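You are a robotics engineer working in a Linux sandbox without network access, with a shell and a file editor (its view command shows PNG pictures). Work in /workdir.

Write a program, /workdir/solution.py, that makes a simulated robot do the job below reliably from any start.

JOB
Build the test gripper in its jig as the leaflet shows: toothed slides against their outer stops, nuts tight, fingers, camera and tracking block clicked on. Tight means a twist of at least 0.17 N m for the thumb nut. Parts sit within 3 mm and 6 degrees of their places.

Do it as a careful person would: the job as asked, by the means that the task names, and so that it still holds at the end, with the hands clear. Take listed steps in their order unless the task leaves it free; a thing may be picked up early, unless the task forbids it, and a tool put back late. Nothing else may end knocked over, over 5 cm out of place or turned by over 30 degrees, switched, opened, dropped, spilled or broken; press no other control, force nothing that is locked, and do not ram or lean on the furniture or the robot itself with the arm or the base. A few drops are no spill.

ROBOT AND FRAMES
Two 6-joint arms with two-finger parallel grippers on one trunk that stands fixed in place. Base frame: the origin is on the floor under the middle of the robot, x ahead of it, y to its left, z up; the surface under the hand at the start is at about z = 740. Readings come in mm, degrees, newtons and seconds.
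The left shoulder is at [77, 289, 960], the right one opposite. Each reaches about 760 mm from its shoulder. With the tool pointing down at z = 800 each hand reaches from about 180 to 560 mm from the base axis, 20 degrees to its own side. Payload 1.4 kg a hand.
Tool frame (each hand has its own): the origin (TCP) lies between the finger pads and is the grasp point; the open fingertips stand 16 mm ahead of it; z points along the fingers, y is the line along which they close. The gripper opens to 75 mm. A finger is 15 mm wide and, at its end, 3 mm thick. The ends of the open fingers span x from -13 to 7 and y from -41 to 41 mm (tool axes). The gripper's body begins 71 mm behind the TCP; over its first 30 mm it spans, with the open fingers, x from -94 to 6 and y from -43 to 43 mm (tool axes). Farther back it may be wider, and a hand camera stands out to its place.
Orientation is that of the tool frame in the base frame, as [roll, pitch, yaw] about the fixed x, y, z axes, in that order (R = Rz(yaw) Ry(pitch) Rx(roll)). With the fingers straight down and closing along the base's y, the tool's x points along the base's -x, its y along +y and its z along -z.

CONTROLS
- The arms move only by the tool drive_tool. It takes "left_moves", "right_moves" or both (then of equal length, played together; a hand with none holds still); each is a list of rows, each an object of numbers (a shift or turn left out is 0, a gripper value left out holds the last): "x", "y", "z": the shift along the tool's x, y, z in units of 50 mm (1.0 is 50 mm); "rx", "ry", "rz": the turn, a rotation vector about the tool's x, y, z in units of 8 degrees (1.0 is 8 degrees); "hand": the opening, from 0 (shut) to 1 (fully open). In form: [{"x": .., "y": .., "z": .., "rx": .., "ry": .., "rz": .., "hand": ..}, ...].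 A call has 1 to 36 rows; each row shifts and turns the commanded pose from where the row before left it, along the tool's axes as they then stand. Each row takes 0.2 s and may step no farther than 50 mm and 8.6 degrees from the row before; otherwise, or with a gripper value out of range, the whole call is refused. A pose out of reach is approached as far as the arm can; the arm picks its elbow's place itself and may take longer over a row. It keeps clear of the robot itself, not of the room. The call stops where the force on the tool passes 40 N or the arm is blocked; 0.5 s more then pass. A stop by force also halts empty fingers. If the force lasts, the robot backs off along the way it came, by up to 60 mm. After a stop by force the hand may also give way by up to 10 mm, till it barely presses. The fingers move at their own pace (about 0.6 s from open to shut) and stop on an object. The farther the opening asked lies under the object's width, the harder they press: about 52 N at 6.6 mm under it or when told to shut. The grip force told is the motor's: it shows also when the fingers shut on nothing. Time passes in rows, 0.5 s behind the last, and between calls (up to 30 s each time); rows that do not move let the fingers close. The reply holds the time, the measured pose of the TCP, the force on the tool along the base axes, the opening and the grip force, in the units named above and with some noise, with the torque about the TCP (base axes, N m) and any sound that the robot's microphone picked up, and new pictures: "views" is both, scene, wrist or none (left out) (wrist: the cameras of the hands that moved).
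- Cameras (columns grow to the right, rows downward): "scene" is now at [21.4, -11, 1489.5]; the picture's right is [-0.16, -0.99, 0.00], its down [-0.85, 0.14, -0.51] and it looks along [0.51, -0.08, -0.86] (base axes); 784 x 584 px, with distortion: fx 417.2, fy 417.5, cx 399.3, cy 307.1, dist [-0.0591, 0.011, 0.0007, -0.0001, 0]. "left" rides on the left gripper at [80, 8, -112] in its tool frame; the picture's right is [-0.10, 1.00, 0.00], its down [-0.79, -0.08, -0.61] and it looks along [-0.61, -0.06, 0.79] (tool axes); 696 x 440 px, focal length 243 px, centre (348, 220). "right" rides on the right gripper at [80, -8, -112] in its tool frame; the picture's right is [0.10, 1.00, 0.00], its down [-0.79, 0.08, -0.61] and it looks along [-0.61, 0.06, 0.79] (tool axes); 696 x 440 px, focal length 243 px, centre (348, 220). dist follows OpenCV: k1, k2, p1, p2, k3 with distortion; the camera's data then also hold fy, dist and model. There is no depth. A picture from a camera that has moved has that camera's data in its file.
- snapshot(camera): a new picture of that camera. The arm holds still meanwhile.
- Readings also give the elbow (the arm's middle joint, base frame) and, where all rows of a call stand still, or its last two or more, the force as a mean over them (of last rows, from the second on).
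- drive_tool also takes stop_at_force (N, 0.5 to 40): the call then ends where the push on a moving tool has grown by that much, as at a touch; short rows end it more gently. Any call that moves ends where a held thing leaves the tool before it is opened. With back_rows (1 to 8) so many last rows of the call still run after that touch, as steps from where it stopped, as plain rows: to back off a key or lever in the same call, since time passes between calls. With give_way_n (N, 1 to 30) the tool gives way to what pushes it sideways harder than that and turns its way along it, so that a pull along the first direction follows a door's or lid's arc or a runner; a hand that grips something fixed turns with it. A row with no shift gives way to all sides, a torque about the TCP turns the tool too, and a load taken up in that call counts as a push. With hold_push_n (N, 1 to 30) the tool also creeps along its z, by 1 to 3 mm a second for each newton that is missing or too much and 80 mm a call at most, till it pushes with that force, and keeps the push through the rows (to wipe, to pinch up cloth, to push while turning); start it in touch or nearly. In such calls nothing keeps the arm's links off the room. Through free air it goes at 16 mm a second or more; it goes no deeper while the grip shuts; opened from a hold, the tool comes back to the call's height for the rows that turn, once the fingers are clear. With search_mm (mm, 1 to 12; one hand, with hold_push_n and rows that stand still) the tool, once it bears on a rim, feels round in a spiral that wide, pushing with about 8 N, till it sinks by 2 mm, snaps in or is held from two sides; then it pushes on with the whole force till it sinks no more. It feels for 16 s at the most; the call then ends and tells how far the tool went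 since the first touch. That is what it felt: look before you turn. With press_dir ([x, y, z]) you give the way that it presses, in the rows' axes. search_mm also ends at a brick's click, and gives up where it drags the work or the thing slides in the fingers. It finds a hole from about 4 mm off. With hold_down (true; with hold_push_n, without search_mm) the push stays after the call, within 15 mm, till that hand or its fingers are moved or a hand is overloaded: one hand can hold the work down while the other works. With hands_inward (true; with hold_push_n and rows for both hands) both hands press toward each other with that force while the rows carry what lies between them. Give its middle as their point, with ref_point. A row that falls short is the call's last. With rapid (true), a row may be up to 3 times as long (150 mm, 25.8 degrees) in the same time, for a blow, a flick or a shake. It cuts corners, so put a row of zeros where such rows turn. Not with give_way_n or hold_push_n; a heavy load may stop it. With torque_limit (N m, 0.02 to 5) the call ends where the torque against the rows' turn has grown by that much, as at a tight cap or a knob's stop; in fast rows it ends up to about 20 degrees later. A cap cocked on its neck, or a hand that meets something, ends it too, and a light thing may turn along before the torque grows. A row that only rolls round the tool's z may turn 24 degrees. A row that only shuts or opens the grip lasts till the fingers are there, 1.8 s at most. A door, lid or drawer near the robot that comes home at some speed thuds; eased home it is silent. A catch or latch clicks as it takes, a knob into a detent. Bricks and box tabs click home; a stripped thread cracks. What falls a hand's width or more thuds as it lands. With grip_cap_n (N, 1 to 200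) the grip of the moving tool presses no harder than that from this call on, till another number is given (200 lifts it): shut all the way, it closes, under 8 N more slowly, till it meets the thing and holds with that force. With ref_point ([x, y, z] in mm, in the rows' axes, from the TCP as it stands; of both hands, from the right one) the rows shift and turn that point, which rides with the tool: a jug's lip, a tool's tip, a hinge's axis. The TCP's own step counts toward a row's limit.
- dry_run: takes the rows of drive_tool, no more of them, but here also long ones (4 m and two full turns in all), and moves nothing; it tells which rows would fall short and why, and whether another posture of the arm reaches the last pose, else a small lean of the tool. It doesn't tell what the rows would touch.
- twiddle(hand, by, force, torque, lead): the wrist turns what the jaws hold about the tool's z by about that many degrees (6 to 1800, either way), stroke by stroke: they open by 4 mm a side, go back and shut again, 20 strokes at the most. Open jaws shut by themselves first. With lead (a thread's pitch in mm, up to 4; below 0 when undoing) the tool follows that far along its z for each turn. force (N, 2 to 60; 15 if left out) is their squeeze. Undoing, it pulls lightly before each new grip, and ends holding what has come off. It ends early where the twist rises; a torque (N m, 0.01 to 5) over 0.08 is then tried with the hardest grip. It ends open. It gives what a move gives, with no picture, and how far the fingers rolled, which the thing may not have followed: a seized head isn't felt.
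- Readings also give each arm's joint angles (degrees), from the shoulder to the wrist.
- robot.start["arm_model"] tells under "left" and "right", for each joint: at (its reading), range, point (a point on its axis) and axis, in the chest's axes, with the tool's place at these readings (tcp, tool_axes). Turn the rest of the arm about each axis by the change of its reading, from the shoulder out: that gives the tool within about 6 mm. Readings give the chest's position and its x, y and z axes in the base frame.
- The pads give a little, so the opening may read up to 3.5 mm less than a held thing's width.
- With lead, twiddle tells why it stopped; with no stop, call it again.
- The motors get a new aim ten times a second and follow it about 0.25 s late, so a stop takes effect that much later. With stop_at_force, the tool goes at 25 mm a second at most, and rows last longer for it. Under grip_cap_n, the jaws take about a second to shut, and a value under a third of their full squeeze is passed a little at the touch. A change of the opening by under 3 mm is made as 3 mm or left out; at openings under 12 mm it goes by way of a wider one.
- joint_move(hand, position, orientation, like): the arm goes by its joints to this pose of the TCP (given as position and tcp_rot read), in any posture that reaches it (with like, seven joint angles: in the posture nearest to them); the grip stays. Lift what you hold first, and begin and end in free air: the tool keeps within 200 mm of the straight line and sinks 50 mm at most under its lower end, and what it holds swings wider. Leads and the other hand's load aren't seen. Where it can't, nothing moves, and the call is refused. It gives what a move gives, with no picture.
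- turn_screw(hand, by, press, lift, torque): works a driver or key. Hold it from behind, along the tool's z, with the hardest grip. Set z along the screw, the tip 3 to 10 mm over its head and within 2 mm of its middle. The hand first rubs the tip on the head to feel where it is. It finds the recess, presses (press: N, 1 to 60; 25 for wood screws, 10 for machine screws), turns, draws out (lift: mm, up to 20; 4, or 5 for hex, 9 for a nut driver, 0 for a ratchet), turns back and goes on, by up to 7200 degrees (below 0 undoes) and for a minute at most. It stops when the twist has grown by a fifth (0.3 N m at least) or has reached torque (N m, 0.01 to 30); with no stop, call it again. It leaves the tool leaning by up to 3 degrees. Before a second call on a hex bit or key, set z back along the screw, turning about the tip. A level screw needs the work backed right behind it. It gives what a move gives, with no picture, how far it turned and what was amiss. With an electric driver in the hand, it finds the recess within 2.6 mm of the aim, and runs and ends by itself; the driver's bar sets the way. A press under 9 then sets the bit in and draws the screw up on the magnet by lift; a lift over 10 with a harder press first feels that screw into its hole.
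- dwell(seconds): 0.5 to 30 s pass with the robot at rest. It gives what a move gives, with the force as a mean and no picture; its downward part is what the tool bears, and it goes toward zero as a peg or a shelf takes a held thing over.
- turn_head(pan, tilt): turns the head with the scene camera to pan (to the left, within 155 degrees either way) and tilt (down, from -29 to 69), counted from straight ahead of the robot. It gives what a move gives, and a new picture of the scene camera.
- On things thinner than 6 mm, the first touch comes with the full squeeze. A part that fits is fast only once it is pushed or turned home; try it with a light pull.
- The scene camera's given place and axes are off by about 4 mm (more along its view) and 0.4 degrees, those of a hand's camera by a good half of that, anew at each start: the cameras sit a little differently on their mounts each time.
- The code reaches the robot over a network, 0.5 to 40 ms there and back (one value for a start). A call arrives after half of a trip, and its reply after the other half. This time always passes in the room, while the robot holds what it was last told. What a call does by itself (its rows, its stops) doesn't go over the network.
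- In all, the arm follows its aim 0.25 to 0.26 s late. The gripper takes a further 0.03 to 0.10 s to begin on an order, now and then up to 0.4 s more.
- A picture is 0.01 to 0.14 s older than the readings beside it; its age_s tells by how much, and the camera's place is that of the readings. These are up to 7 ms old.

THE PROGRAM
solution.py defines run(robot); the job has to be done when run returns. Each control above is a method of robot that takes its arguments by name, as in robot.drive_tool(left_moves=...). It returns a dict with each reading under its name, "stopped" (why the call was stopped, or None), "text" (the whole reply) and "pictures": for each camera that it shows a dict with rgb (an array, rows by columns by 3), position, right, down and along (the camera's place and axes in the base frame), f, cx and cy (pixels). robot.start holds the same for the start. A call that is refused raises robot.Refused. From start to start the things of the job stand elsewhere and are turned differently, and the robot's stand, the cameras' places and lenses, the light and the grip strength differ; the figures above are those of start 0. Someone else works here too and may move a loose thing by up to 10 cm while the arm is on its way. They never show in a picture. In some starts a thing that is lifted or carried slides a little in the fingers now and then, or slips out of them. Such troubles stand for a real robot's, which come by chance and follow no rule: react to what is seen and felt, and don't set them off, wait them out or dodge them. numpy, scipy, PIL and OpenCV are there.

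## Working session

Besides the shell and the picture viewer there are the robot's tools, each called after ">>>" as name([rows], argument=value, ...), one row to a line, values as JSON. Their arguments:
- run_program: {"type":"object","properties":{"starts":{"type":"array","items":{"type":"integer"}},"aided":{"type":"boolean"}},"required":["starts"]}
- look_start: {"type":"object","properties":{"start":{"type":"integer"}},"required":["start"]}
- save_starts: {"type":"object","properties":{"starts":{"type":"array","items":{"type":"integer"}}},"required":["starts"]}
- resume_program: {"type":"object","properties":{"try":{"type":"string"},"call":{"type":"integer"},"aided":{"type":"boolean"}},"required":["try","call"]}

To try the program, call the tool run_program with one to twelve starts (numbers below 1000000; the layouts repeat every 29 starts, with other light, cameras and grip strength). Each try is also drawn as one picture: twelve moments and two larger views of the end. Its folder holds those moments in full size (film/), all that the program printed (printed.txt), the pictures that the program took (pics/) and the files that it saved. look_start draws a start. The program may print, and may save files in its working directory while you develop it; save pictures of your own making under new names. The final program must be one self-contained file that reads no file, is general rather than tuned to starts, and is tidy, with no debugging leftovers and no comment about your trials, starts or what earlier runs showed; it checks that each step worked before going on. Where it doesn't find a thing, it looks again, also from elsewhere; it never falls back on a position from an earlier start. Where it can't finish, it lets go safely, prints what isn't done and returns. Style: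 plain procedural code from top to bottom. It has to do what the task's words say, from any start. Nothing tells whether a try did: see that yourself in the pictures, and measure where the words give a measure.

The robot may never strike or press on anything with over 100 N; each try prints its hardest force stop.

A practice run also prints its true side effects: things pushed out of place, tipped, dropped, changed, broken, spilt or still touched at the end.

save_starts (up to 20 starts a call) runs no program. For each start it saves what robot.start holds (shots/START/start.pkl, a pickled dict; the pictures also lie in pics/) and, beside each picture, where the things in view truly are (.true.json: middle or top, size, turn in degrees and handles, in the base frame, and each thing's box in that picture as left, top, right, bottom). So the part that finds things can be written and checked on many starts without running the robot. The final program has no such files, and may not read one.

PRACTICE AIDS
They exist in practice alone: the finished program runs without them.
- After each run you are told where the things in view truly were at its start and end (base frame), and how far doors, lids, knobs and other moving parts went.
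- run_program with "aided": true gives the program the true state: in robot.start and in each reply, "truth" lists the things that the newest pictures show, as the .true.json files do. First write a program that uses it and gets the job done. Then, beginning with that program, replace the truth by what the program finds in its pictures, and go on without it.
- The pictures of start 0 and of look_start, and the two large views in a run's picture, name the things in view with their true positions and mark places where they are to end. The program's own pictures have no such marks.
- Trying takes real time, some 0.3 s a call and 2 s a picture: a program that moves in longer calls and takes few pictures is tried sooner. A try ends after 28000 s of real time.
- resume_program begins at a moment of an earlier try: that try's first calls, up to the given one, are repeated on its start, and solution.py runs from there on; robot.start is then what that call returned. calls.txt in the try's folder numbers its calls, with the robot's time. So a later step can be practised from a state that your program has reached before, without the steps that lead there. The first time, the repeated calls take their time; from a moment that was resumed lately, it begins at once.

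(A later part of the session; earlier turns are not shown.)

```bash
cd /workdir; cat src/c_kit.py src/e_arm.py
```

```text
# ---------------------------------------------------------------------------
# The kit: each part in its own frame (z up from its foot), its colours, grips and seats
# The housing's frame has x along it to the right and y away from the robot, at the table's level.
# ---------------------------------------------------------------------------

TABLE = 740.0
PLAIN, GREY, BLUE, YELLOW, ORANGE, GREEN, HIDDEN = range(7)
X_AXIS, Y_AXIS, Z_AXIS = np.eye(3)
UNDERSIDE = rx(180)
MARKER = np.array([[0, 0, 0, 0, 0, 0], [0, 0, 1, 1, 1, 0], [0, 1, 1, 0, 1, 0],
                   [0, 0, 1, 0, 1, 0], [0, 0, 1, 1, 0, 0], [0, 0, 0, 0, 0, 0]])


def jig_shape():
    screws = round_mark(79.3, 33.9, 8, 6.5) + round_mark(79.3, -33.9, 8, 6.5)
    return shape(box(-90.6, 90.6, -45.1, 45.1, 0, 6, 6.5, 0.5) + box(-50, 50, -28.5, 28.5, 6, 17, 3, 0.5)
                 + twice(screws + box(62.8, 78.3, -8, 8, 6, 28.3)))


def cross_plate(z0, z1, bevel):
    """The outline that housing, deck and cover share."""
    return box(-50, 50, -27, 27, z0, z1, 4.5, bevel) + box(-10, 10, -48, 48, z0, z1, 6.4, bevel)


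def housing_shape():
    return shape(cross_plate(28.3, 34, 0.5) + box(-84, 84, -14, 14, 28.3, 34, 4.4, 0.5)
                 + box(-45, 45, -23.6, 23.6, 6, 28.3) + twice(rod(0, 38, 5.9, 34, 72, 0.8))
                 + rod(-70, 0, 7.8, 34, 44, 0.6) + square(70, 0, 10, 34, 44, 0, 0.6)
                 + mark(rectangle(-10.3, 30.3, -11.3, 11.3), 33.6) + mark(rectangle(-29, -27, -20.5, 20.5), 33.7))


def rack_shape():
    return shape(box(-85, 85, -26.6, 26.6, 0, 5, 5.4, 0.5) + box(-62.3, -48.2, -25, 25, 5, 14.2, 2, 0.5)
                 + square(-1, 0, 8, 5, 14.1, 0, 0.5) + square(52.5, 0, 8, 5, 14.1, 0, 0.5)
                 + twice(round_mark(76, 0, 8, 5.5)))


def leaflet_shape():
    sheet = moved(rx(69), box(-210, 210, 0, 297, -3, 0))
    stand = convex([(x, y, z) for x in (-210, 210) for y, z in ((4, 0), (190, 0), (108, 272))])
    return shape(sheet, sheet + stand + box(-210, 210, -16, 4, 0, 8))


def servo_shape():
    outline = rectangle(-10, 30, -11, 11)
    return shape(prism(outline, 0, 34, 2.2) + rod(0, 0, 8, 34, 39) + post(0, 0, 6, 39, 52, 1.2)
                 + band(outline, 7.7, 2.2) + band(outline, 26, 2.2))


def card_shape():
    return shape(box(-0.75, 0.75, -20, 20, 0, 28) + box(-4, 4, -15, 15, 26.5, 35))


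def deck_shape():
    rib = rectangle(16.8, 46.4, 8, 9.8)
    marks = mark(rectangle(-46.4, 46.4, -22.3, 22.3), 23.6) + round_mark(0, 0, 9, 16)
    walls = box(46.4, 50, -24, 24, 16, 24) + box(-47, 47, 22.3, 27, 16, 24) + prism(rib, 16, 23.8)
    holes = round_mark(0, 38, 6.5, 23.6) + moved(UNDERSIDE, round_mark(0, 38, 6.5, -0.3))
    return shape(cross_plate(0, 23.9, 0.35) + marks + twice(holes + mark(rib, 23.7)),
                 box(-50, 50, -27, 27, 0, 16, 4.5) + twice(walls + box(-10, 10, 22.3, 48, 0, 24, 6.4)))


def pinion_shape():
    tooth = prism([(9.2, -1.45), (12, -1.4), (14, -0.6), (14, 0.6), (12, 1.4), (9.2, 1.45)], 0, 7.2)
    teeth = [piece for k in range(12) for piece in moved(rz(30 * k), tooth)]
    return shape(rod(0, 0, 19.4, 0, 7.2) + rod(0, 0, 14, 7.2, 19.1, 0.85) + teeth + square_mark(0, 0, 7.6, 18.7)
                 + moved(UNDERSIDE, square_mark(0, 0, 7.6, -0.3)))


def slide_shape():
    tooth = prism([(-2.36, -14.3), (2.36, -14.3), (0.8, -10.35), (-0.8, -10.35)], 0, 7.6)
    teeth = [piece for k in range(6) for piece in moved(shift(-16.1 - 2 * np.pi * k), tooth)]
    return shape(box(-8.1, 7.9, -22, 6, 0, 7.6) + box(-50.1, -8.1, -22, -14.3, 0, 7.6) + teeth
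                 + box(-7.1, 7, -6, 6, 7.6, 13.4, 0, 0.3) + post(0, 0, 9.9, 13.4, 25.6, 1.2))


def cover_shape():
    holes = twice(mark(rectangle(13, 45.9, -6.5, 6.5), 0) + round_mark(0, 38, 6.6, 0))
    return shape(cross_plate(0, 4.1, 0.35) + rod(0, 0, 22.7, 4.1, 15, 0.35) + round_mark(0, 0, 14.9, 14.8)
                 + moved(shift(z=3.9), holes) + moved(UNDERSIDE, holes))


def nut_shape():
    return shape(rod(0, 0, 14.3, 0, 6.3, 0.4) + rod(0, 0, 25, 6.3, 16, 0.5) + round_mark(0, 0, 6.3, 15.7)
                 + moved(UNDERSIDE, round_mark(0, 0, 6.3, -0.3)))


def block_shape():
    return shape(square(0, 0, 24, 0, 23.6, 1.6, 0.6) + square_mark(0, 0, 16.8, 23.6))


def camera_shape():
    return shape(square(0, 0, 24, 0, 23, 2.7, 0.8) + rod(0, 0, 14.9, 23, 29.6, 0.2)
                 + moved(UNDERSIDE, square_mark(0, 0, 12.2, -0.4)))


def finger_shape():
    profiles = [rectangle(-9.1, 9.1, 0, 15.7), [(-9.1, 15.7), (9.1, 15.7), (-5, 34.2), (-13.1, 34.2)],
                [(-13.1, 34.2), (-5, 34.2), (-5, 53.2), (-5.8, 54), (-12.3, 54), (-13.1, 53.2)]]
    return shape([piece for profile in profiles for piece in moved(rx(90), prism(profile, -8, 8))]
                 + moved(UNDERSIDE, square_mark(0, 0, 11.4, -0.3)))


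def tip_shape():
    return shape(box(-7, 7, -11, 11, 0, 18, 2.4, 0.4) + moved(UNDERSIDE, mark(rectangle(-4.5, 4.5, -8.5, 8.5), -0.2)))


def spots(tone, points, normal=UP):
    """Places on a part that look dark (tone 0) or light (tone 1): rows of point, normal and tone."""
    return np.array([[*point, *normal, tone] for point in points], float)


def ring(radius, z, count=8):
    return rz(np.arange(count) * 360 / count)[:, :3, 0] * radius + [0, 0, z]


def cube_faces(z):
    steps = (-7, -2.5, 2.5, 7)
    return np.vstack([spots(1, [12 * n + a * cross(UP, n) + (z + b) * UP for a in steps for b in steps], n)
                      for n in ring(1, 0, 4)])


def hole_tones(z, inside, outside, normal):
    return np.vstack([spots(0, ring(inside, z), normal), spots(1, ring(outside, z), normal)])


def marker_tones():
    cells = [spots(MARKER[i, j], [(2.8 * j - 7, 7 - 2.8 * i, 23.6)]) for i in range(6) for j in range(6)]
    return np.vstack(cells + [spots(1, ring(10.2, 23.6, 4)), cube_faces(12), hole_tones(0, 2, 9, -UP)])


def camera_tones():
    lens = [spots(0, [7.5 * n + [0, 0, 26.5]], n) for n in ring(1, 0)]
    return np.vstack(lens + [spots(0, ring(6, 29.6)), cube_faces(12), hole_tones(0, 3, 9, -UP)])


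def flat_grips(points, *widths, cost=0):
    """Grips (point, closing axis, width, cost) across x, y and z; a width of None leaves that axis out."""
    return [(point, axis, width, cost) for point in points for axis, width in zip(np.eye(3), widths) if width]


def round_grips(z, diameter, count, cost=0):
    return [((0, 0, z), axis, diameter, cost) for axis in ring(1, 0, 2 * count)[:count]]


# A kind: its shape, colours, how many turns about z look alike, the spots that tell its faces apart, and its grips.
KINDS = {
    "table": dict(shape=shape(box(-360, 360, -650, 650, -25, 0)), colours=[PLAIN], turns=2),
    "jig": dict(shape=jig_shape(), colours=[GREY], turns=2),
    "housing": dict(shape=housing_shape(), colours=[GREY], turns=1),
    "rack": dict(shape=rack_shape(), colours=[GREY], turns=1),
    "leaflet": dict(shape=leaflet_shape(), colours=[GREY, BLUE, ORANGE, GREEN], turns=1),
    "servo": dict(shape=servo_shape(), colours=[GREY, ORANGE], turns=1,
                  grips=flat_grips([(10, 0, 30), (10, 0, 18)], 40, 22)),
    "card": dict(shape=card_shape(), colours=[GREEN, GREY], turns=2,
                 grips=flat_grips([(0, 0, 31)], 8, 30)),
    "deck": dict(shape=deck_shape(), colours=[BLUE], turns=2,
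                 grips=flat_grips([(0, -38, 15), (0, 38, 15)], 20) + flat_grips([(-28, 0, 15), (28, 0, 15)], None, 54)),
    "pinion": dict(shape=pinion_shape(), colours=[YELLOW], turns=4,
                   tones=np.vstack([hole_tones(19.1, 2, 6, UP), hole_tones(0, 2, 7, -UP)]),
                   grips=round_grips(14.5, 14, 12) + round_grips(3.6, 28, 6) + flat_grips([(0, 0, 9.5)], None, None, 19)),
    "slide": dict(shape=slide_shape(), colours=[YELLOW], turns=1,
                  grips=flat_grips([(0, 0, 20.5)], 9.9, 9.9) + flat_grips([(0, -14, 3.8)], 16, None, 7.6)
                  + flat_grips([(-25, -17, 3.8)], None, 11.6, 7.6)),
    "cover": dict(shape=cover_shape(), colours=[GREY], turns=2,
                  grips=round_grips(11, 22.7, 12) + flat_grips([(0, -38, 2), (0, 38, 2)], 20, None, 4.1)),
    "nut": dict(shape=nut_shape(), colours=[YELLOW], turns=24,
                tones=np.vstack([hole_tones(16, 1, 8, UP), hole_tones(0, 1, 5.5, -UP)]),
                grips=round_grips(11.5, 25, 12) + flat_grips([(0, 0, 8)], None, None, 16)),
    "block": dict(shape=block_shape(), colours=[GREY], turns=1, tones=marker_tones(),
                  grips=flat_grips([(0, 0, 13)], 24, 24, 23.6)),
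    "camera": dict(shape=camera_shape(), colours=[GREY], turns=4, tones=camera_tones(),
                   grips=flat_grips([(0, 0, 12.5)], 24, 24)),
    "finger": dict(shape=finger_shape(), colours=[BLUE], turns=1,
                   grips=flat_grips([(-9, 0, 44)], 8.1, 16) + flat_grips([(0, 0, 8.5)], 18.2, 16)),
    "tip": dict(shape=tip_shape(), colours=[ORANGE], turns=2, tones=hole_tones(0, 1.5, 6, -UP),
                grips=flat_grips([(0, 0, 10)], 14, 22, 18)),
}

CARD_IN_RACK = shift(-55.3, 0, 5)

# The leaflet's steps: the part, its seat on the housing, how far above it the part first meets the work, the push.
STEPS = [
    dict(label="servo", kind="servo", seat=shift(0, 0, 11), entry=23, push=8),
    dict(label="driver card", kind="card", seat=shift(-28, 0, 12), entry=22, push=8),
    dict(label="guide deck", kind="deck", seat=shift(0, 0, 34), entry=38, push=8),
    dict(label="pinion", kind="pinion", seat=shift(0, 0, 50), entry=13, push=8),
    dict(label="left slide", kind="slide", seat=rz(180) @ shift(38.2, 0, 50), entry=8, push=6),
    dict(label="right slide", kind="slide", seat=shift(38.2, 0, 50), entry=8, push=6),
    dict(label="cover", kind="cover", seat=shift(0, 0, 58), entry=18, push=8),
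    dict(label="far thumb nut", kind="nut", seat=shift(0, 38, 62), entry=10, push=4),
    dict(label="near thumb nut", kind="nut", seat=shift(0, -38, 62), entry=10, push=4),
    dict(label="tracking block", kind="block", seat=shift(-70, 0, 34), entry=10, push=25),
    dict(label="wrist camera", kind="camera", seat=shift(70, 0, 34), entry=10, push=25),
    dict(label="left finger", kind="finger", seat=rz(180) @ shift(38.2, 0, 63.4), entry=12, push=25),
    dict(label="right finger", kind="finger", seat=shift(38.2, 0, 63.4), entry=12, push=25),
    dict(label="left fingertip", kind="tip", seat=shift(-29.2, 0, 102), entry=16, push=25),
    dict(label="right fingertip", kind="tip", seat=shift(29.2, 0, 102), entry=16, push=25),
]


def alike(kind):
    """The turns about its z after which a part looks and fits the same."""
    return rz(np.arange(KINDS[kind]["turns"]) * 360 / KINDS[kind]["turns"])


def resting_poses(kind):
    """The ways in which a part can lie firmly on a level top, upright first, with its middle over the origin."""
    if "rests" not in KINDS[kind]:
        body = KINDS[kind]["shape"]
        solids = [ConvexHull(points) for points in body["hulls"]]
        points = body["hull"] - np.average([s.points.mean(0) for s in solids], 0, [s.volume for s in solids])
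        faces = ConvexHull(points).equations
        ups = [UP]
        for up in -faces[np.argsort(-faces[:, 3]), :3] if "grips" in KINDS[kind] else []:
            heights = -(apply(turn_onto(up, UP), points) @ np.vstack([UP, unit(ring(0.12, 1, 16))]).T).min(0)
            if heights.argmin() == 0 and angle_between(alike(kind)[:, None, :3, :3] @ up, np.array(ups)).min() > 16:
                ups.append(up)
        turns = [turn_onto(up, UP) for up in ups]
        KINDS[kind]["rests"] = [shift(*-apply(T, body["centre"])[:2], -apply(T, body["hull"])[:, 2].min()) @ T
                                for T in turns]
    return KINDS[kind]["rests"]


# ---------------------------------------------------------------------------
# The arms: kinematics and shapes
# ---------------------------------------------------------------------------

HANDS = ("left", "right")
SIDE = {"left": -1, "right": 1}
OTHER = {"left": "right", "right": "left"}
DOWN = ry(180)
WIDE_OPEN = 75.0
JOINT_LOW = np.array([-60.0, -40, 24, -88, 2, -118])
JOINT_HIGH = np.array([120.0, 118, 150, 88, 178, 118])
STIFFNESS = np.radians([80.0, 80, 80, 10, 10, 10])  # N m per degree
SLACK = np.array([0.25, 0.72, 0.7, 0.8, 0.4, 0.45])  # degrees by which friction lets a joint trail its aim
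WRIST_TO_TOOL = shift(44, 0, 166.3)
LINK_WEIGHTS = [(1, 14.4, (0, 0, 132)), (2, 9.6, (-54, 0, 121)), (3, 4.6, (0, 0, 55)), (4, 3.9, (0, 0, 35)),
                (5, 6.9, (3, 0, 75))]
CAMERA_MOUNT = {"left": from_twist([80, 8, -112, -28.46, -31.34, 91.77]),
                "right": from_twist([80, -8, -112, -30.58, -27.69, 81.1])}


def jaw_pieces(side, opening):
    """A gripper finger's end, middle and root, from sections: z, least and most x, inner and outer y."""
    sections = [(16, -5.6, 5.9, 0, 2.4), (3, -17.8, 6.5, 0.5, 4.8), (-9.8, -28.1, 6.5, 1, 6.6),
                (-36, -50.2, 6.5, 2.1, 17.5), (-49, -94, 6.5, 2.7, 23), (-62, -94, 6.5, 2.7, 24)]
    rings = [[(x, side * (y + opening / 2), z) for x in (x0, x1) for y in (y0, y1)] for z, x0, x1, y0, y1 in sections]
    return [piece for a, b in ((0, 3), (2, 4), (3, 6)) for piece in convex(sum(rings[a:b], []))]


JAWS = {side: shape(jaw_pieces(side, 0)) for side in (-1, 1)}
OPEN_JAWS = shape(jaw_pieces(-1, WIDE_OPEN)[:2] + jaw_pieces(1, WIDE_OPEN)[:2])
OPEN_JAWS["edges"] = OPEN_JAWS["edges"][(np.abs(OPEN_JAWS["edges"][:, 5]) > 0.1) | (OPEN_JAWS["edges"][:, 2] > 15)]
PALM = shape(box(-94, 10, -44, 44, -92, -62) + box(-94, -72, -25, 25, -108, -88) + rod(-44, 0, 60, -200, -88))
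CAMERA_CASE = shape(box(-20, 80, -18, 18, -138, -116) + box(70, 102, -22, 22, -140, -102))
UPPER_ARM = shape(box(-40, 40, -50, 50, -40, 300))
FOREARM = shape(box(-95, -25, -38, 38, -25, 280))
WRIST = shape(box(-62, 40, -42, 42, -35, 110))


def shoulder(hand):
    return np.array([60.0, -300 * SIDE[hand], 960])


def link_frames(hand, q):
    """The frames of the six links and of the tool."""
    s, q = SIDE[hand], np.moveaxis(q, -1, 0)
    steps = [shift(*shoulder(hand)) @ rz(s * q[0]), shift(20) @ ry(q[1]), shift(z=264) @ ry(q[2]),
             shift(-60, 0, 245) @ ry(q[3]), shift(z=74) @ rx(s * (q[4] - 90)), rz(s * q[5]), WRIST_TO_TOOL]
    return list(itertools.accumulate(steps, np.matmul))


def joint_axes(hand, frames):
    s = SIDE[hand]
    return [sign * F[..., :3, i] for F, i, sign in zip(frames, (2, 1, 1, 1, 0, 2), (s, 1, 1, 1, s, s))]


def joint_rates(hand, frames, point=(0, 0, 0)):
    """Per joint a column: the twist that a degree of it gives the hand, taken at a point, in base axes."""
    return np.array([np.r_[np.radians(cross(axis, point - F[:3, 3])), axis]
                     for F, axis in zip(frames, joint_axes(hand, frames))]).T


def gravity_torques(hand, q):
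    frames = link_frames(hand, q)
    loads = [(k, weight / 1000, (frames[k] @ np.r_[point, 1])[..., :3]) for k, weight, point in LINK_WEIGHTS]
    return np.stack([sum(weight * dot(cross(UP, point - frames[j][..., :3, 3]), axis)
                         for k, weight, point in loads if k >= j)
                     for j, axis in enumerate(joint_axes(hand, frames))], -1)


def joints_for(hand, T):
    """The joint angles for tool poses; a pose out of reach gets the stretched arm, which lies beyond the limits."""
    s = SIDE[hand]
    wrist = (T @ inverse(WRIST_TO_TOOL))[..., :3, 3] - shoulder(hand)
    swing = heading(wrist)
    M = rz(-swing) @ T
    pitch = np.arctan2(M[..., 0, 2], M[..., 2, 2]) % (2 * np.pi)
    out = np.hypot(wrist[..., 0], wrist[..., 1]) - 20 - 74 * np.sin(pitch)
    up = wrist[..., 2] - 74 * np.cos(pitch)
    upper, lower = 264.0, np.hypot(60, 245)
    bend = np.arccos(np.clip((out ** 2 + up ** 2 - upper ** 2 - lower ** 2) / (2 * upper * lower), -1, 1))
    lean = np.arctan2(out, up) - np.arctan2(lower * np.sin(bend), upper + lower * np.cos(bend))
    elbow = bend + np.arctan2(60, 245)
    return np.degrees(np.stack([s * np.radians(swing), lean, elbow, pitch - lean - elbow,
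                                np.pi / 2 - s * np.arcsin(np.clip(M[..., 1, 2], -1, 1)),
                                s * np.arctan2(M[..., 1, 0], M[..., 1, 1])], -1))


def joint_room(q):
    """Degrees left to the nearest joint limit."""
    return np.minimum(q - JOINT_LOW, JOINT_HIGH - q).min(-1)


def jaw_shapes(tool, opening):
    return [(JAWS[side], tool @ shift(y=side * opening / 2)) for side in (-1, 1)]


def hand_shapes(tool, opening):
    return jaw_shapes(tool, opening) + [(PALM, tool), (CAMERA_CASE, tool)]
```

```bash
cd /workdir; cat src/f_world.py src/h_move.py
```

```text
# ---------------------------------------------------------------------------
# What is known: one Kalman filter over the arms' reading errors, the head camera and the things
# Its state is made of slots of six values. A thing's pose is given in its parent: the room, a hand or another thing.
# ---------------------------------------------------------------------------

ZERO, SAG, SHOULDER, MOUNT, DRIFT, JITTER = range(6)
ARM_DOUBT = np.array([[1.5, 1.5, 1.5, 3.0, 3.0, 3.0], [0.01, 0.15, 0.25, 1.2, 1.2, 1.2], [2.5, 2.5, 2.0, 0.5, 0.8, 0.3],
                      [2.0, 2.0, 2.0, 0.3, 0.3, 0.3], [0.07, 0.1, 0.1, 0.25, 0.25, 0.25],
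                      [0.35, 0.35, 0.35, 0.1, 0.1, 0.1]])
HEAD_SLOT, SLOTS = 12, 52
FIT_DOUBT = np.array([0.1, 0.1, 0.1, 0.15, 0.15, 0.15])

ARMS = {}
THINGS = []
WORLD = {}


class Trouble(Exception):
    """Something did not go as planned."""


def slot(index):
    return slice(6 * index, 6 * index + 6)


def arm_slot(hand, which):
    return slot(6 * HANDS.index(hand) + which)


def reset_doubt(where, cov):
    WORLD["cov"][where, :] = WORLD["cov"][:, where] = 0
    WORLD["cov"][where, where] = cov


def variance(spread):
    return np.diag(np.square(np.array(spread, float)))


def begin(robot):
    THINGS.clear()
    WORLD.update(robot=robot, cov=np.zeros((6 * SLOTS, 6 * SLOTS)), head=np.zeros(6), clutter=[], examined=[])
    reset_doubt(slot(HEAD_SLOT), variance([3, 3, 6, 0.4, 0.4, 0.4]))
    for hand in HANDS:
        ARMS[hand] = dict(errors=np.zeros((6, 6)), aim=read_pose(robot.start, hand), q=np.zeros(6))
        for which, doubt in enumerate(ARM_DOUBT):
            reset_doubt(arm_slot(hand, which), variance(doubt))
    take_readings(robot.start, HANDS)


def read_pose(reply, hand):
    return pose(Rotation.from_euler("xyz", reply[hand + "_tcp_rot"], degrees=True).as_matrix(), reply[hand + "_position"])


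def take_readings(reply, driven):
    """Notes a reply's readings. With a move, the part of an arm's error that depends on its posture fades."""
    for hand, arm in ARMS.items():
        q = joints_for(hand, read_pose(reply, hand))
        arm.update(opening=reply[hand + "_grip_width"], force=np.array(reply[hand + "_ft_force"]))
        if hand in driven or np.abs(q - arm["q"]).max() > 1:
            for which, kept in ((DRIFT, np.exp(-length(q - arm["q"]) / 40)), (JITTER, 0.0)):
                where = arm_slot(hand, which)
                arm["errors"][which] *= kept
                WORLD["cov"][where, :] *= kept
                WORLD["cov"][:, where] *= kept
                WORLD["cov"][where, where] += (1 - kept ** 2) * variance(ARM_DOUBT[which])
            arm["q"] = q


def joint_errors(hand, q):
    errors = ARMS[hand]["errors"]
    return errors[ZERO] + errors[SAG] * gravity_torques(hand, q) + errors[DRIFT]


def shoulder_error(hand):
    return about(shoulder(hand), from_twist(ARMS[hand]["errors"][SHOULDER]))


def true_frames(hand, q):
    """Where links and tool truly are at these joint readings."""
    return shoulder_error(hand) @ np.array(link_frames(hand, q + joint_errors(hand, q)))


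def readings_for(hand, T):
    """The joint readings at which the tool truly has these poses."""
    q = joints_for(hand, inverse(shoulder_error(hand)) @ T)
    reading = q - joint_errors(hand, q - joint_errors(hand, q))
    return np.where(q[..., 2:3] < JOINT_LOW[2] - 5, q, reading)


def located(of):
    """The pose of a hand, a thing or the room (None), and its twist per unit of each of the filter's values."""
    rates = np.zeros((6, 6 * SLOTS))
    if of is None:
        return np.eye(4), rates
    if isinstance(of, dict):
        parent, rates = located(of["parent"])
        T = parent @ of["pose"]
        rates[:, of["slot"]] = adjoint(T)
        return T, rates
    arm = ARMS[of]
    frames = true_frames(of, arm["q"])
    joints = joint_rates(of, frames)
    for which, part in ((ZERO, joints), (DRIFT, joints), (SAG, joints * gravity_torques(of, arm["q"])),
                        (SHOULDER, adjoint(shift(*shoulder(of)))), (JITTER, adjoint(frames[6]))):
        rates[:, arm_slot(of, which)] = part
    return frames[6] @ from_twist(arm["errors"][JITTER]), rates


def place_of(of):
    if isinstance(of, dict):
        return of["pose"] if of["parent"] is None else place_of(of["parent"]) @ of["pose"]
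    return true_frames(of, ARMS[of]["q"])[6] @ from_twist(ARMS[of]["errors"][JITTER])


def middle_of(thing):
    return apply(place_of(thing), thing["shape"]["centre"])


def camera_located(view):
    if view["camera"] == "scene":
        T, rates = view["told"] @ from_twist(WORLD["head"]), located(None)[1]
        rates[:, slot(HEAD_SLOT)] = adjoint(T)
        return T, rates
    hand = view["camera"]
    tool, rates = located(hand)
    T = tool @ CAMERA_MOUNT[hand] @ from_twist(ARMS[hand]["errors"][MOUNT])
    rates[:, arm_slot(hand, MOUNT)] = adjoint(T)
    return T, rates


def relative(first, second):
    """The second located thing as seen from the first, with the rates of its twist in its own frame."""
    return inverse(first[0]) @ second[0], adjoint(inverse(second[0])) @ (second[1] - first[1])


def learn(rates, H, g):
    """Takes in a measurement of rates @ state, given by its information matrix and gradient."""
    cross_cov = WORLD["cov"] @ rates.T
    gain = cross_cov @ np.linalg.inv(np.eye(len(H)) + H @ rates @ cross_cov)
    change = gain @ g
    cov = WORLD["cov"] - gain @ H @ cross_cov.T
    WORLD.update(cov=(cov + cov.T) / 2, head=WORLD["head"] + change[slot(HEAD_SLOT)])
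    for i, hand in enumerate(HANDS):
        ARMS[hand]["errors"] += change[36 * i:36 * i + 36].reshape(6, 6)
    for thing in THINGS:
        thing["pose"] = thing["pose"] @ from_twist(change[thing["slot"]])


def hold_to(thing, frame, wanted, spread):
    """Takes in that a frame on a thing has the wanted pose in its parent, within a spread along each of its axes."""
    rates = located(None)[1]
    rates[:, thing["slot"]] = adjoint(inverse(frame))
    H = np.linalg.inv(variance(spread))
    learn(rates, H, H @ to_twist(inverse(thing["pose"] @ frame) @ wanted))


def doubt_about(thing, axes, spread):
    """The covariance, in a thing's frame, of a spread about its middle along axes given in the base frame."""
    A = adjoint(pose(place_of(thing)[:3, :3].T @ axes[:3, :3], thing["shape"]["centre"]))
    return A @ variance(spread) @ A.T


def loosen(thing, axes, spread):
    WORLD["cov"][thing["slot"], thing["slot"]] += doubt_about(thing, axes, spread)


def add_thing(kind, T, spread, parent=None, body=None):
    taken = [thing["slot"] for thing in THINGS]
    free = [slot(i) for i in range(HEAD_SLOT + 1, SLOTS) if slot(i) not in taken]
    if not free:
        raise Trouble("there are more things on the table than can be kept track of")
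    thing = dict(kind=kind, shape=body or KINDS[kind]["shape"], pose=T, parent=parent, slot=free[0])
    THINGS.append(thing)
    reset_doubt(thing["slot"], doubt_about(thing, np.eye(4), spread))
    return thing


def forget(thing):
    THINGS[:] = [other for other in THINGS if other is not thing]


def hand_over(thing, parent):
    """Makes a thing ride with another parent from where it is."""
    T, rates = relative(located(parent), located(thing))
    change = np.eye(6 * SLOTS)
    change[thing["slot"]] = rates
    WORLD["cov"] = change @ WORLD["cov"] @ change.T
    thing.update(pose=T, parent=parent)


def things_of(kind):
    return [thing for thing in THINGS if thing["kind"] == kind]


def held_by(hand):
    return next((thing for thing in THINGS if isinstance(thing["parent"], str) and thing["parent"] == hand), None)


def arm_shapes(hand, q=None, opening=None):
    """An arm with what it holds, as a list of (shape, pose)."""
    frames = true_frames(hand, ARMS[hand]["q"] if q is None else q)
    tool = place_of(hand) if q is None else frames[6]
    held = [(thing["shape"], tool @ thing["pose"]) for thing in [held_by(hand)] if thing]
    return (held + hand_shapes(tool, ARMS[hand]["opening"] if opening is None else opening)
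            + [(WRIST, frames[3]), (FOREARM, frames[2]), (UPPER_ARM, frames[1])])


def thing_shapes(*but):
    """The things that are not in a hand, as a list of (shape, pose)."""
    return [(thing["shape"], place_of(thing)) for thing in THINGS
            if not isinstance(thing["parent"], str) and not any(thing is other for other in but)]


def seen_from(camera, shapes):
    back = inverse(camera)
    return [(body, back @ T) for body, T in shapes]


def blockers(view, body=None):
    """All that can hide a shape from a view's camera, in that camera's frame."""
    shapes = thing_shapes()
    for hand in HANDS:
        shapes += [pair for pair in arm_shapes(hand) if hand != view["camera"] or pair[0] is not CAMERA_CASE]
    camera = camera_located(view)[0]
    return seen_from(camera, [(other, T) for other, T in shapes
                              if body is None or other is not body[0] or not np.allclose(T, body[1], atol=1e-6)])


def fit_located(view, body, where, extra=0.0):
    """Fits a located shape to a picture; extra is a covariance that widens the search."""
    T, rates = relative(camera_located(view), where)
    far = max(1.0, length(apply(T, body["centre"])) / 130)
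    A = adjoint(shift(*body["centre"]))
    floor = A @ variance(FIT_DOUBT * np.repeat([far ** 1.5, far], 3)) @ A.T
    fit = fit_edges(view, body, T, rates @ WORLD["cov"] @ rates.T + floor + extra, blockers(view, (body, where[0])))
    if fit:
        fit.update(rates=rates, floor=floor, pose=T @ from_twist(fit["twist"]))
    return fit


def take_in(fit):
    temper = np.linalg.inv(np.eye(6) + fit["H"] @ fit["floor"])
    learn(fit["rates"], temper @ fit["H"], temper @ fit["g"])


# ---------------------------------------------------------------------------
# Moving an arm; paths are lists of joint readings
# ---------------------------------------------------------------------------

TRAVEL, CARRY, NEAR, CREEP = 40.0, 30.0, 10.0, 3.0  # millimetres a row
ROW_UNITS = np.array([50, 50, 50, 8, 8, 8])
ARM_TO_ARM = 25.0  # kept between the arms on top of any other margin


def call(control, driven=(), **arguments):
    reply = getattr(WORLD["robot"], control)(**arguments)
    if "left_position" in reply:
        take_readings(reply, driven)
    return reply


def aimed_at(hand):
    return joints_for(hand, ARMS[hand]["aim"])


def in_steps(hand, start, end, pace):
    """The joint angles on from start to end, in steps of at most pace millimetres and a like turn."""
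    tools = link_frames(hand, np.linspace(start, end, 7))[6]
    distance, angle = 6 * np.max([gap(a, b) for a, b in zip(tools, tools[1:])], 0)
    return np.linspace(start, end, 2 + int(max(distance / pace, angle / min(7.5, pace / 4))))[1:]


def drive(hand, path, pace, opening=None, **options):
    """Leads the arm's aim along a path and lets the arm settle; the reply tells whether it was stopped."""
    arm, joints, rows = ARMS[hand], [aimed_at(hand)], []
    for q in path:
        joints += list(in_steps(hand, joints[-1], np.clip(q, JOINT_LOW + 0.3, JOINT_HIGH - 0.3), pace))
    aims = [arm["aim"]] + list(link_frames(hand, np.array(joints[1:] + joints[-1:]))[6])
    for a, b in zip(aims, aims[1:]):
        rows.append(dict(zip(("x", "y", "z", "rx", "ry", "rz"), (to_twist(inverse(a) @ b) / ROW_UNITS).tolist())))
    if opening is not None:
        rows[0]["hand"] = float(np.clip(opening / WIDE_OPEN, 0, 1))
    for first in range(0, len(rows), 36):
        reply = call("drive_tool", [hand], **{hand + "_moves": rows[first:first + 36]}, **options)
        arm["aim"] = aims[min(first + 36, len(rows))]
        if reply["stopped"] or "out of reach" in reply["text"]:
            arm["aim"] = read_pose(reply, hand)
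            reply["stopped"] = reply["stopped"] or "it fell short"
            break
    return reply


def move(hand, path, pace, opening=None):
    """A drive that is to meet nothing."""
    stopped = drive(hand, path, pace, opening)["stopped"]
    if stopped:
        raise Trouble(f"the {hand} arm was stopped: {stopped}")


def set_jaws(hand, opening, **options):
    row = dict(hand=float(np.clip(opening / WIDE_OPEN, 0, 1)))
    return call("drive_tool", **{hand + "_moves": [row, {}, {}]}, **options)


def straight(hand, start, end):
    """The path on which the tool goes straight from one true pose to another."""
    count = 2 + int(gap(start, end)[0] / 12)
    return readings_for(hand, np.array([between(start, end, f) for f in np.linspace(0, 1, count)[1:]]))


def surroundings(hand, *but):
    return thing_shapes(*but) + WORLD["clutter"], arm_shapes(OTHER[hand])


def room_at(hand, q, around, opening, enough):
    """How far the arm, with what it holds, is from all round it at these readings."""
    shapes = arm_shapes(hand, q, opening)
    return min(clearance(shapes, around[0], enough), clearance(shapes, around[1], enough + ARM_TO_ARM) - ARM_TO_ARM)


def is_free(hand, path, around, opening, margins):
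    """Whether a path keeps its margins, which hold at its start and its end and widen away from them."""
    spacing = 6.0
    steps = np.vstack([in_steps(hand, a, b, spacing) for a, b in zip(path, path[1:])])
    i = 0
    while i < len(steps):
        needed = min(25.0, margins[0] + 0.3 * spacing * i, margins[1] + 0.3 * spacing * (len(steps) - 1 - i))
        room = room_at(hand, steps[i], around, opening, 90.0)
        if room < needed:
            return False
        i += 1 + int((room - 0.7 * needed) / (1.5 * spacing))
    return True


def raised(hand, q, height):
    """Readings near q at which the tool is higher by so much."""
    for _ in range(3):
        rates = joint_rates(hand, link_frames(hand, q), link_frames(hand, q)[6][:3, 3]) * [[1], [1], [1], [1], [1], [1]]
        q = q + rates.T @ np.linalg.solve(rates @ rates.T + 0.5 * np.eye(6), [0, 0, height / 3, 0, 0, 0])
    return np.clip(q, JOINT_LOW + 2, JOINT_HIGH - 5)


def parked(hand):
    return joints_for(hand, shift(230, -500 * SIDE[hand], 1010) @ rz(-45 * SIDE[hand]) @ DOWN)


def free_path(hand, goal, opening):
    """A path to the goal that keeps clear of everything; None if there is none."""
    start, around = ARMS[hand]["q"], surroundings(hand)
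    margins = [min(20.0, room_at(hand, q, around, opening, 30.0)) - 3 for q in (start, goal)]
    heights = [(0, 0), (40, 40), (80, 80), (30, 130), (130, 30), (140, 140)]
    for middle in ([], [raised(hand, (start + goal) / 2, 160)], [parked(hand)]):
        for first, last in heights:
            path = [raised(hand, start, first)] * (first > 0) + middle + [raised(hand, goal, last)] * (last > 0) + [goal]
            if is_free(hand, [start] + path, around, opening, margins):
                return path
    return None


def travel(hand, goal, opening=None):
    """Takes the arm to these readings round all that is known."""
    if np.abs(goal - ARMS[hand]["q"]).max() > 1.5 or opening is not None:
        path = free_path(hand, goal, max(ARMS[hand]["opening"], opening or 0))
        if path is None:
            raise Trouble(f"the {hand} arm found no free way")
        move(hand, path, CARRY if held_by(hand) else TRAVEL, opening)


def park(hand):
    travel(hand, parked(hand))
```

```bash
cd /workdir; cat src/i_look.py src/j_plan.py
```

```text
# ---------------------------------------------------------------------------
# Looking: choosing where a hand camera goes, and keeping the list of things up to date
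# ---------------------------------------------------------------------------

HAND_CORNERS = np.vstack([apply(T, body["hull"]) for body, T in hand_shapes(np.eye(4), WIDE_OPEN)])
HAND_CORNERS = HAND_CORNERS[ConvexHull(HAND_CORNERS).vertices]
SIGHT_TURNS = np.array([rz(azimuth) @ ry(90 + slope) @ rz(roll) for azimuth in range(0, 360, 15)
                        for slope in (12, 24, 38, 52, 66, 80) for roll in range(0, 360, 20)])


def snapshot(camera):
    return dict(make_view(call("snapshot", camera=camera)["pictures"][camera]), camera=camera)


def is_loose(thing):
    return "grips" in KINDS[thing["kind"]] and thing["parent"] is None


def measure(view, thing):
    """Takes in where a picture shows a thing. Returns True if it is there, False if not, None if it can't be told."""
    fit = fit_located(view, thing["shape"], located(thing))
    if not fit:
        return None
    if fit["met"] > 0.45 and fit["surprise"] < 35:
        take_in(fit)
        return True
    fill, shown = colour_fill(view, thing["kind"], place_of(thing))
    return False if shown > 0.5 and (fit["met"] < 0.33 or fill < 0.25) else None


def look(camera):
    """A new picture, in which the known things are measured. Loose parts that are plainly gone are forgotten."""
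    view = snapshot(camera)
    back = inverse(camera_located(view)[0])
    for thing in sorted(THINGS, key=lambda thing: (thing["kind"] != "housing", -thing["shape"]["reach"])):
        seen = apply(back, middle_of(thing))
        near = camera == "scene" or length(seen) < 250 + 2 * thing["shape"]["reach"]
        thing["seen"] = None
        if near and seen[2] > 0 and thing["kind"] not in ("table", "leaflet"):
            thing["seen"] = measure(view, thing)
            if thing["seen"] is False and is_loose(thing):
                forget(thing)
    return view


def go_and_look(hand, target, cost, distances=(130, 165, 200, 240, 290)):
    """Looks at a point from the free viewpoint of least cost(sight directions, distances, joint readings)."""
    mount = CAMERA_MOUNT[hand] @ from_twist(ARMS[hand]["errors"][MOUNT])
    eyes = np.vstack([shift(*target) @ SIGHT_TURNS @ shift(z=-distance) for distance in distances])
    eyes, tools = np.vstack([eyes, eyes]), np.vstack([eyes @ rx(-aside) @ inverse(mount) for aside in (14, 27)])
    q = joints_for(hand, tools) - ARMS[hand]["errors"][ZERO]
    usable = np.flatnonzero(joint_room(q) > 6)
    usable = usable[apply(tools[usable], HAND_CORNERS)[..., 2].min(1) > TABLE + 35]
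    eyes, tools, q = eyes[usable], tools[usable], q[usable]
    costs = cost(eyes[:, :3, 2], np.linalg.norm(eyes[:, :3, 3] - target, axis=1), q)
    around, tries = surroundings(hand), 0
    for i in np.argsort(costs + 0.05 * np.abs(q - ARMS[hand]["q"]).max(1))[:600]:
        reading = readings_for(hand, tools[i])
        short_of_it = np.array([[0, 0, length(eyes[i][:3, 3] - target) - 30]])
        if (joint_room(reading) > 3 and room_at(hand, reading, around, None, 25.0) > 20
                and not hidden(short_of_it, seen_from(eyes[i], thing_shapes() + around[1]), 4.0)[0]):
            path, tries = free_path(hand, reading, None), tries + 1
            if path:
                move(hand, path, TRAVEL)
                return look(hand)
            if tries > 5:
                break
    raise Trouble(f"the {hand} camera found no place to look from")


def sight_cost(azimuth, slope, distance=150):
    """Prefers to look along an azimuth, sloping down so far, from about a distance."""
    way = (rz(azimuth) @ ry(slope))[:3, 0]
    return lambda sights, distances, q: angle_between(sights, way) + 0.2 * np.abs(distances - distance)


def hand_for(point):
    return "left" if point[1] > 0 else "right"


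def bearing(hand, point):
    return heading(point - shoulder(hand))


def find_workplace():
    """Finds the table, the leaflet, the jig with the housing, and the rack in the head camera's picture."""
    view = snapshot("scene")
    THINGS.clear()

    def settle(thing):
        fit = fit_located(view, thing["shape"], located(thing))
        if not fit or fit["met"] < 0.3:
            raise Trouble(f"the {thing['kind']} was not found")
        thing["pose"] = thing["pose"] @ from_twist(fit["twist"])

    settle(add_thing("table", shift(630, 0, TABLE), [25, 60, 0.01, 0.01, 0.01, 0.7]))
    settle(find_fixture(view, "leaflet", 130))
    jig = find_fixture(view, "jig", 30)
    WORLD["housing"] = add_thing("housing", np.eye(4), [0.5, 0.5, 0.1, 0.1, 0.1, 0.5], jig)
    for thing in (WORLD["housing"], jig, find_fixture(view, "rack", 30)):
        if not measure(view, thing):
            raise Trouble(f"the {thing['kind']} was not found")
    note_clutter(view)


def measure_mount(view):
    """Takes in where a hand camera sits, from the open jaws in its picture."""
    T, rates = relative(camera_located(view), located(view["camera"]))
    fit = fit_edges(view, OPEN_JAWS, T, rates @ WORLD["cov"] @ rates.T, [])
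    if not fit or fit["met"] < 0.5:
        return False
    take_in(dict(fit, rates=rates, floor=variance([0.2, 0.2, 0.4, 0.3, 0.3, 0.3])))
    return True


def calibrate(hand):
    """Learns an arm's reading errors by looking at the housing from postures that differ widely."""
    target, postures, mounted = middle_of(WORLD["housing"]), [], measure_mount(snapshot(hand))

    def cost(sights, distances, q):
        novelty = np.min([np.linalg.norm(q - other, axis=1) for other in postures], 0) if postures else 0
        return angle_between(sights, -UP) * (0.2 if postures else 1) - novelty + 3 * np.maximum(20 - joint_room(q), 0)

    for attempt in range(12):
        view = go_and_look(hand, target, cost, (170, 210) if postures else (260 + 10 * attempt,))
        mounted = mounted or measure_mount(view)
        if WORLD["housing"]["seen"]:
            postures.append(ARMS[hand]["q"])
        if len(postures) == 6 and mounted:
            return park(hand)
    raise Trouble(f"the {hand} camera does not see the housing where it should be")


def note_clutter(view):
    """Keeps the arms off whatever stands on the table and is not known."""
    patches, WORLD["clutter"] = strays(view), []
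    for patch in patches:
        feet = np.vstack([on_level(view, patch["pixels"], TABLE + z)[:, :2] for z in (8, 0.3 * np.sqrt(patch["area"]))])
        corners = cv2.boxPoints(cv2.minAreaRect(feet.astype(np.float32))).astype(float)
        height = min(75.0, 20 + 1.2 * np.sqrt(patch["area"]))
        body = shape(prism(corners[ConvexHull(corners).vertices] - patch["place"][:2], 0, height))
        WORLD["clutter"].append((body, shift(*patch["place"][:2], TABLE)))
    return patches


def identify(view, places):
    """Recognises the patches that a hand camera sees whole and from near, close to one of the places."""
    eye = camera_located(view)[0][:3, 3]
    covered = cv2.dilate((colours(view) == HIDDEN).astype(np.uint8), np.ones((3, 3), np.uint8))
    tried = []
    while True:
        patch = next((patch for patch in strays(view) if patch["area"] > 200 and length(patch["place"] - eye) < 300
                      and any(length(patch["place"] - place) < 45 for place in places)
                      and all(length(patch["place"] - place) > 3 for place in tried)
                      and in_picture(view, patch["pixels"], 2).all()
                      and covered[patch["pixels"][:, 1], patch["pixels"][:, 0]].mean() < 0.02), None)
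        if patch is None:
            return
        tried.append(patch["place"])
        thing = recognise(view, patch)
        if thing and not measure(view, thing):
            forget(thing)


def examine(place, attempt):
    """Looks at a place from above, from another side with each attempt."""
    hand = hand_for(place)
    park(OTHER[hand])
    return go_and_look(hand, place, sight_cost(bearing(hand, place) + (0, 60, -60)[attempt % 3], 62, 190))


def take_stock():
    """Compares the head camera's picture with what is known, and has a close look at all that is new."""
    for hand in HANDS:
        park(hand)
    scene = look("scene")
    while True:
        places = [patch["place"] for patch in note_clutter(scene)]
        looks = [sum(length(place - other) < 20 for other in WORLD["examined"]) for place in places]
        if min(looks, default=2) >= 2:
            return
        count, place = min(zip(looks, places), key=lambda pair: (pair[0] >= 2, hand_for(pair[1]), pair[0], pair[1][1]))
        WORLD["examined"].append(place)
        identify(examine(place, count), places)


def find_card():
    """The card stands in the rack, where the head camera can't tell it from its holder."""
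    card = add_thing("card", place_of(things_of("rack")[0]) @ CARD_IN_RACK, [1.5, 1.5, 0.7, 3, 3, 2])
    place, hand = middle_of(card), hand_for(middle_of(card))
    park(OTHER[hand])
    for turn in (-40, 40, 0):
        go_and_look(hand, place, sight_cost(turn, 45))
        if card["seen"] is not None:
            return
    forget(card)


# ---------------------------------------------------------------------------
# Planning grasps: which hand takes a part how, and where it is set down to be taken anew
# ---------------------------------------------------------------------------

PAD_DEPTHS = {4.0: 0.0, 8.0: 1.0, 11.0: 4.0}  # how far toward the fingertips the grip point lies, and what that costs
STANDOFF, LIFT = 40.0, 30.0
REGRASP_COST = 25.0


def grasps(kind):
    """All ways to hold a part: the tool's poses in its frame, with grip frames, widths and costs."""
    if "grasps" not in KINDS[kind]:
        rows = [(shift(*point) @ turn_onto(Y_AXIS, axis) @ rz(flip) @ ry(angle), depth, width, cost + PAD_DEPTHS[depth])
                for point, axis, width, cost in KINDS[kind]["grips"] for flip in (0, 180)
                for angle in range(0, 360, 10) for depth in PAD_DEPTHS]
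        grips, depths, widths, costs = (np.array(column) for column in zip(*rows))
        tools = grips @ np.array([shift(1.5, 0, -depth) for depth in depths])
        KINDS[kind]["grasps"] = dict(tools=tools, grips=grips, widths=widths, costs=costs, fits={})
    return KINDS[kind]["grasps"]


def grasp_fits(kind, i):
    """Whether the hand can close on the part without meeting it anywhere else."""
    data = grasps(kind)
    if i not in data["fits"]:
        part = [(KINDS[kind]["shape"], np.eye(4))]
        data["fits"][i] = all(clearance(hand_shapes(data["tools"][i], data["widths"][i] + spare), part, 1.0) > 0.3
                              for spare in (2, 12))
    return data["fits"][i]


def standoff(tool):
    return shift(*STANDOFF * unit(UP - tool[:3, 2])) @ tool


def stance_costs(hand, kind, T, rise):
    """What each grasp costs with the part at a pose, from which it has to rise; infinite where the arm can't."""
    data = grasps(kind)
    tools, costs = T @ data["tools"], np.full(len(data["tools"]), np.inf)
    i = np.flatnonzero(tools[:, 2, 2] < 0.02)
    i = i[joint_room(joints_for(hand, tools[i])) > -8]
    i = i[apply(tools[i], HAND_CORNERS * [1, 0.5, 1])[..., 2].min(1) > TABLE + 0.5]
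    room = np.minimum(*(joint_room(readings_for(hand, shift(z=z) @ tools[i])) for z in (0, rise)))
    lean = angle_between(tools[i, :3, 2], -UP)
    costs[i] = np.where(room > 3, (lean / 22) ** 2 + (np.maximum(16 - room, 0) / 4) ** 2, np.inf)
    return costs


def stance_opening(hand, kind, i, T, rise, around):
    """How wide the jaws may open with the part at a pose; None if the hand has no room there or on its way."""
    data, body = grasps(kind), KINDS[kind]["shape"]
    tool, width = T @ data["tools"][i], data["widths"][i]
    poses = [tool, between(tool, standoff(tool), 0.4), shift(z=rise / 2) @ tool, standoff(tool)]
    readings = readings_for(hand, np.array(poses))
    if joint_room(readings).min() < 2:
        return None
    for spare in (18, 12, 7):
        opening = min(width + spare, WIDE_OPEN)
        if (all(clearance(arm_shapes(hand, q, opening)[-7:], around, margin) >= margin
                for q, margin in zip(readings, (1.5, 2.5, 2.5, 6)))
                and all(clearance(hand_shapes(U, opening), [(body, T)], 1.0) > 0.8 for U in poses[1::2])):
            return opening
    return None


def free_spots(thing, count):
    """Clear places on the table to set a part down, one each near a few points that the hands reach well."""
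    table = things_of("table")[0]
    grid = np.array([[x, y, TABLE + 8] for x in np.arange(table["pose"][0, 3] - 300, 520, 15)
                     for y in np.arange(-420, 421, 15.0)])
    room = np.min([distance_to(body, apply(inverse(T), grid))
                   for body, T in thing_shapes(thing, table) + WORLD["clutter"]], 0) - thing["shape"]["reach"]
    costs = [np.where(room > 8, np.linalg.norm(grid[:, :2] - wish, axis=1) - 4 * np.minimum(room, 55), np.inf)
             for wish in ((370, 0), (390, -280), (390, 280))[:count]]
    return [grid[cost.argmin(), :2] for cost in costs if np.isfinite(cost.min())]


def cheapest_chain(costs, goals, usable):
    """The cheapest list of (hold, from, to) from place 0 to one of the goals. costs[place, hold] gets struck out
    where usable(place, hold) says no."""
    while True:
        left, levels = np.where(goals, 0, np.inf), []
        for _ in range(4 if len(costs) > 1 + goals.sum() else 1):
            onward = costs + left[:, None]
            through = costs + onward.min(0) + REGRASP_COST
            levels.append((through.argmin(1), onward.argmin(0)))
            left = np.where(goals, 0, through.min(1))
        if not np.isfinite(left[0]):
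            return None
        chain, place = [], 0
        for holds, places in levels[::-1]:
            if not goals[place]:
                chain.append((holds[place], place, places[holds[place]]))
                place = chain[-1][2]
        failed = next(((place, hold) for hold, *ends in chain for place in ends if not usable(place, hold)), None)
        if failed is None:
            return chain
        costs[failed] = np.inf


def plan_grasp(thing, seats, rise, shunned):
    """The next carry on a part's way to one of its seats, keeping off the grasps that have failed."""
    kind, data = thing["kind"], grasps(thing["kind"])
    count, around = len(data["tools"]), thing_shapes(thing) + WORLD["clutter"]
    basic = data["costs"].copy()
    for tool in shunned:
        basic += 15 * (angle_between(data["tools"][:, :3, 1:3].swapaxes(1, 2), tool[:3, 1:3].T).max(1) < 25)
    for regrasping in (False, True):
        places = [(place_of(thing), LIFT)] + [(seat, rise) for seat in seats]
        for spot in free_spots(thing, 3) if regrasping else []:
            places += [(shift(*spot, TABLE) @ rz(yaw) @ rest, LIFT) for rest in steady_poses(kind) for yaw in range(0, 360, 30)]
        goals = np.array([0 < i <= len(seats) for i in range(len(places))])
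        costs = np.array([np.concatenate([stance_costs(hand, kind, *place) + basic / 2 for hand in HANDS])
                          for place in places], np.float32)
        costs[goals] *= 2
        openings = {}

        def usable(place, hold):
            hand, i = HANDS[hold // count], hold % count
            if not grasp_fits(kind, i):
                costs[:, i::count] = np.inf
                return False
            if (place, hold) not in openings:
                openings[place, hold] = stance_opening(hand, kind, i, *places[place], around)
            return openings[place, hold] is not None

        chain = cheapest_chain(costs, goals, usable)
        if chain:
            hold, _, end = chain[0]
            i = hold % count
            return dict(hand=HANDS[hold // count], tool=data["tools"][i], grip=data["grips"][i], width=data["widths"][i],
                        opening=openings[0, hold], release=openings[end, hold], to=places[end][0],
                        seat=end - 1 if goals[end] else None, chain=len(chain), cost=costs[0, hold] + costs[end, hold])
    raise Trouble(f"no way was found to grasp the {kind}")


def steady_poses(kind):
    """The ways of lying that rest on a flat face."""
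    return [rest for rest in resting_poses(kind) if np.abs(rest[2, :3]).max() > 0.999]
```

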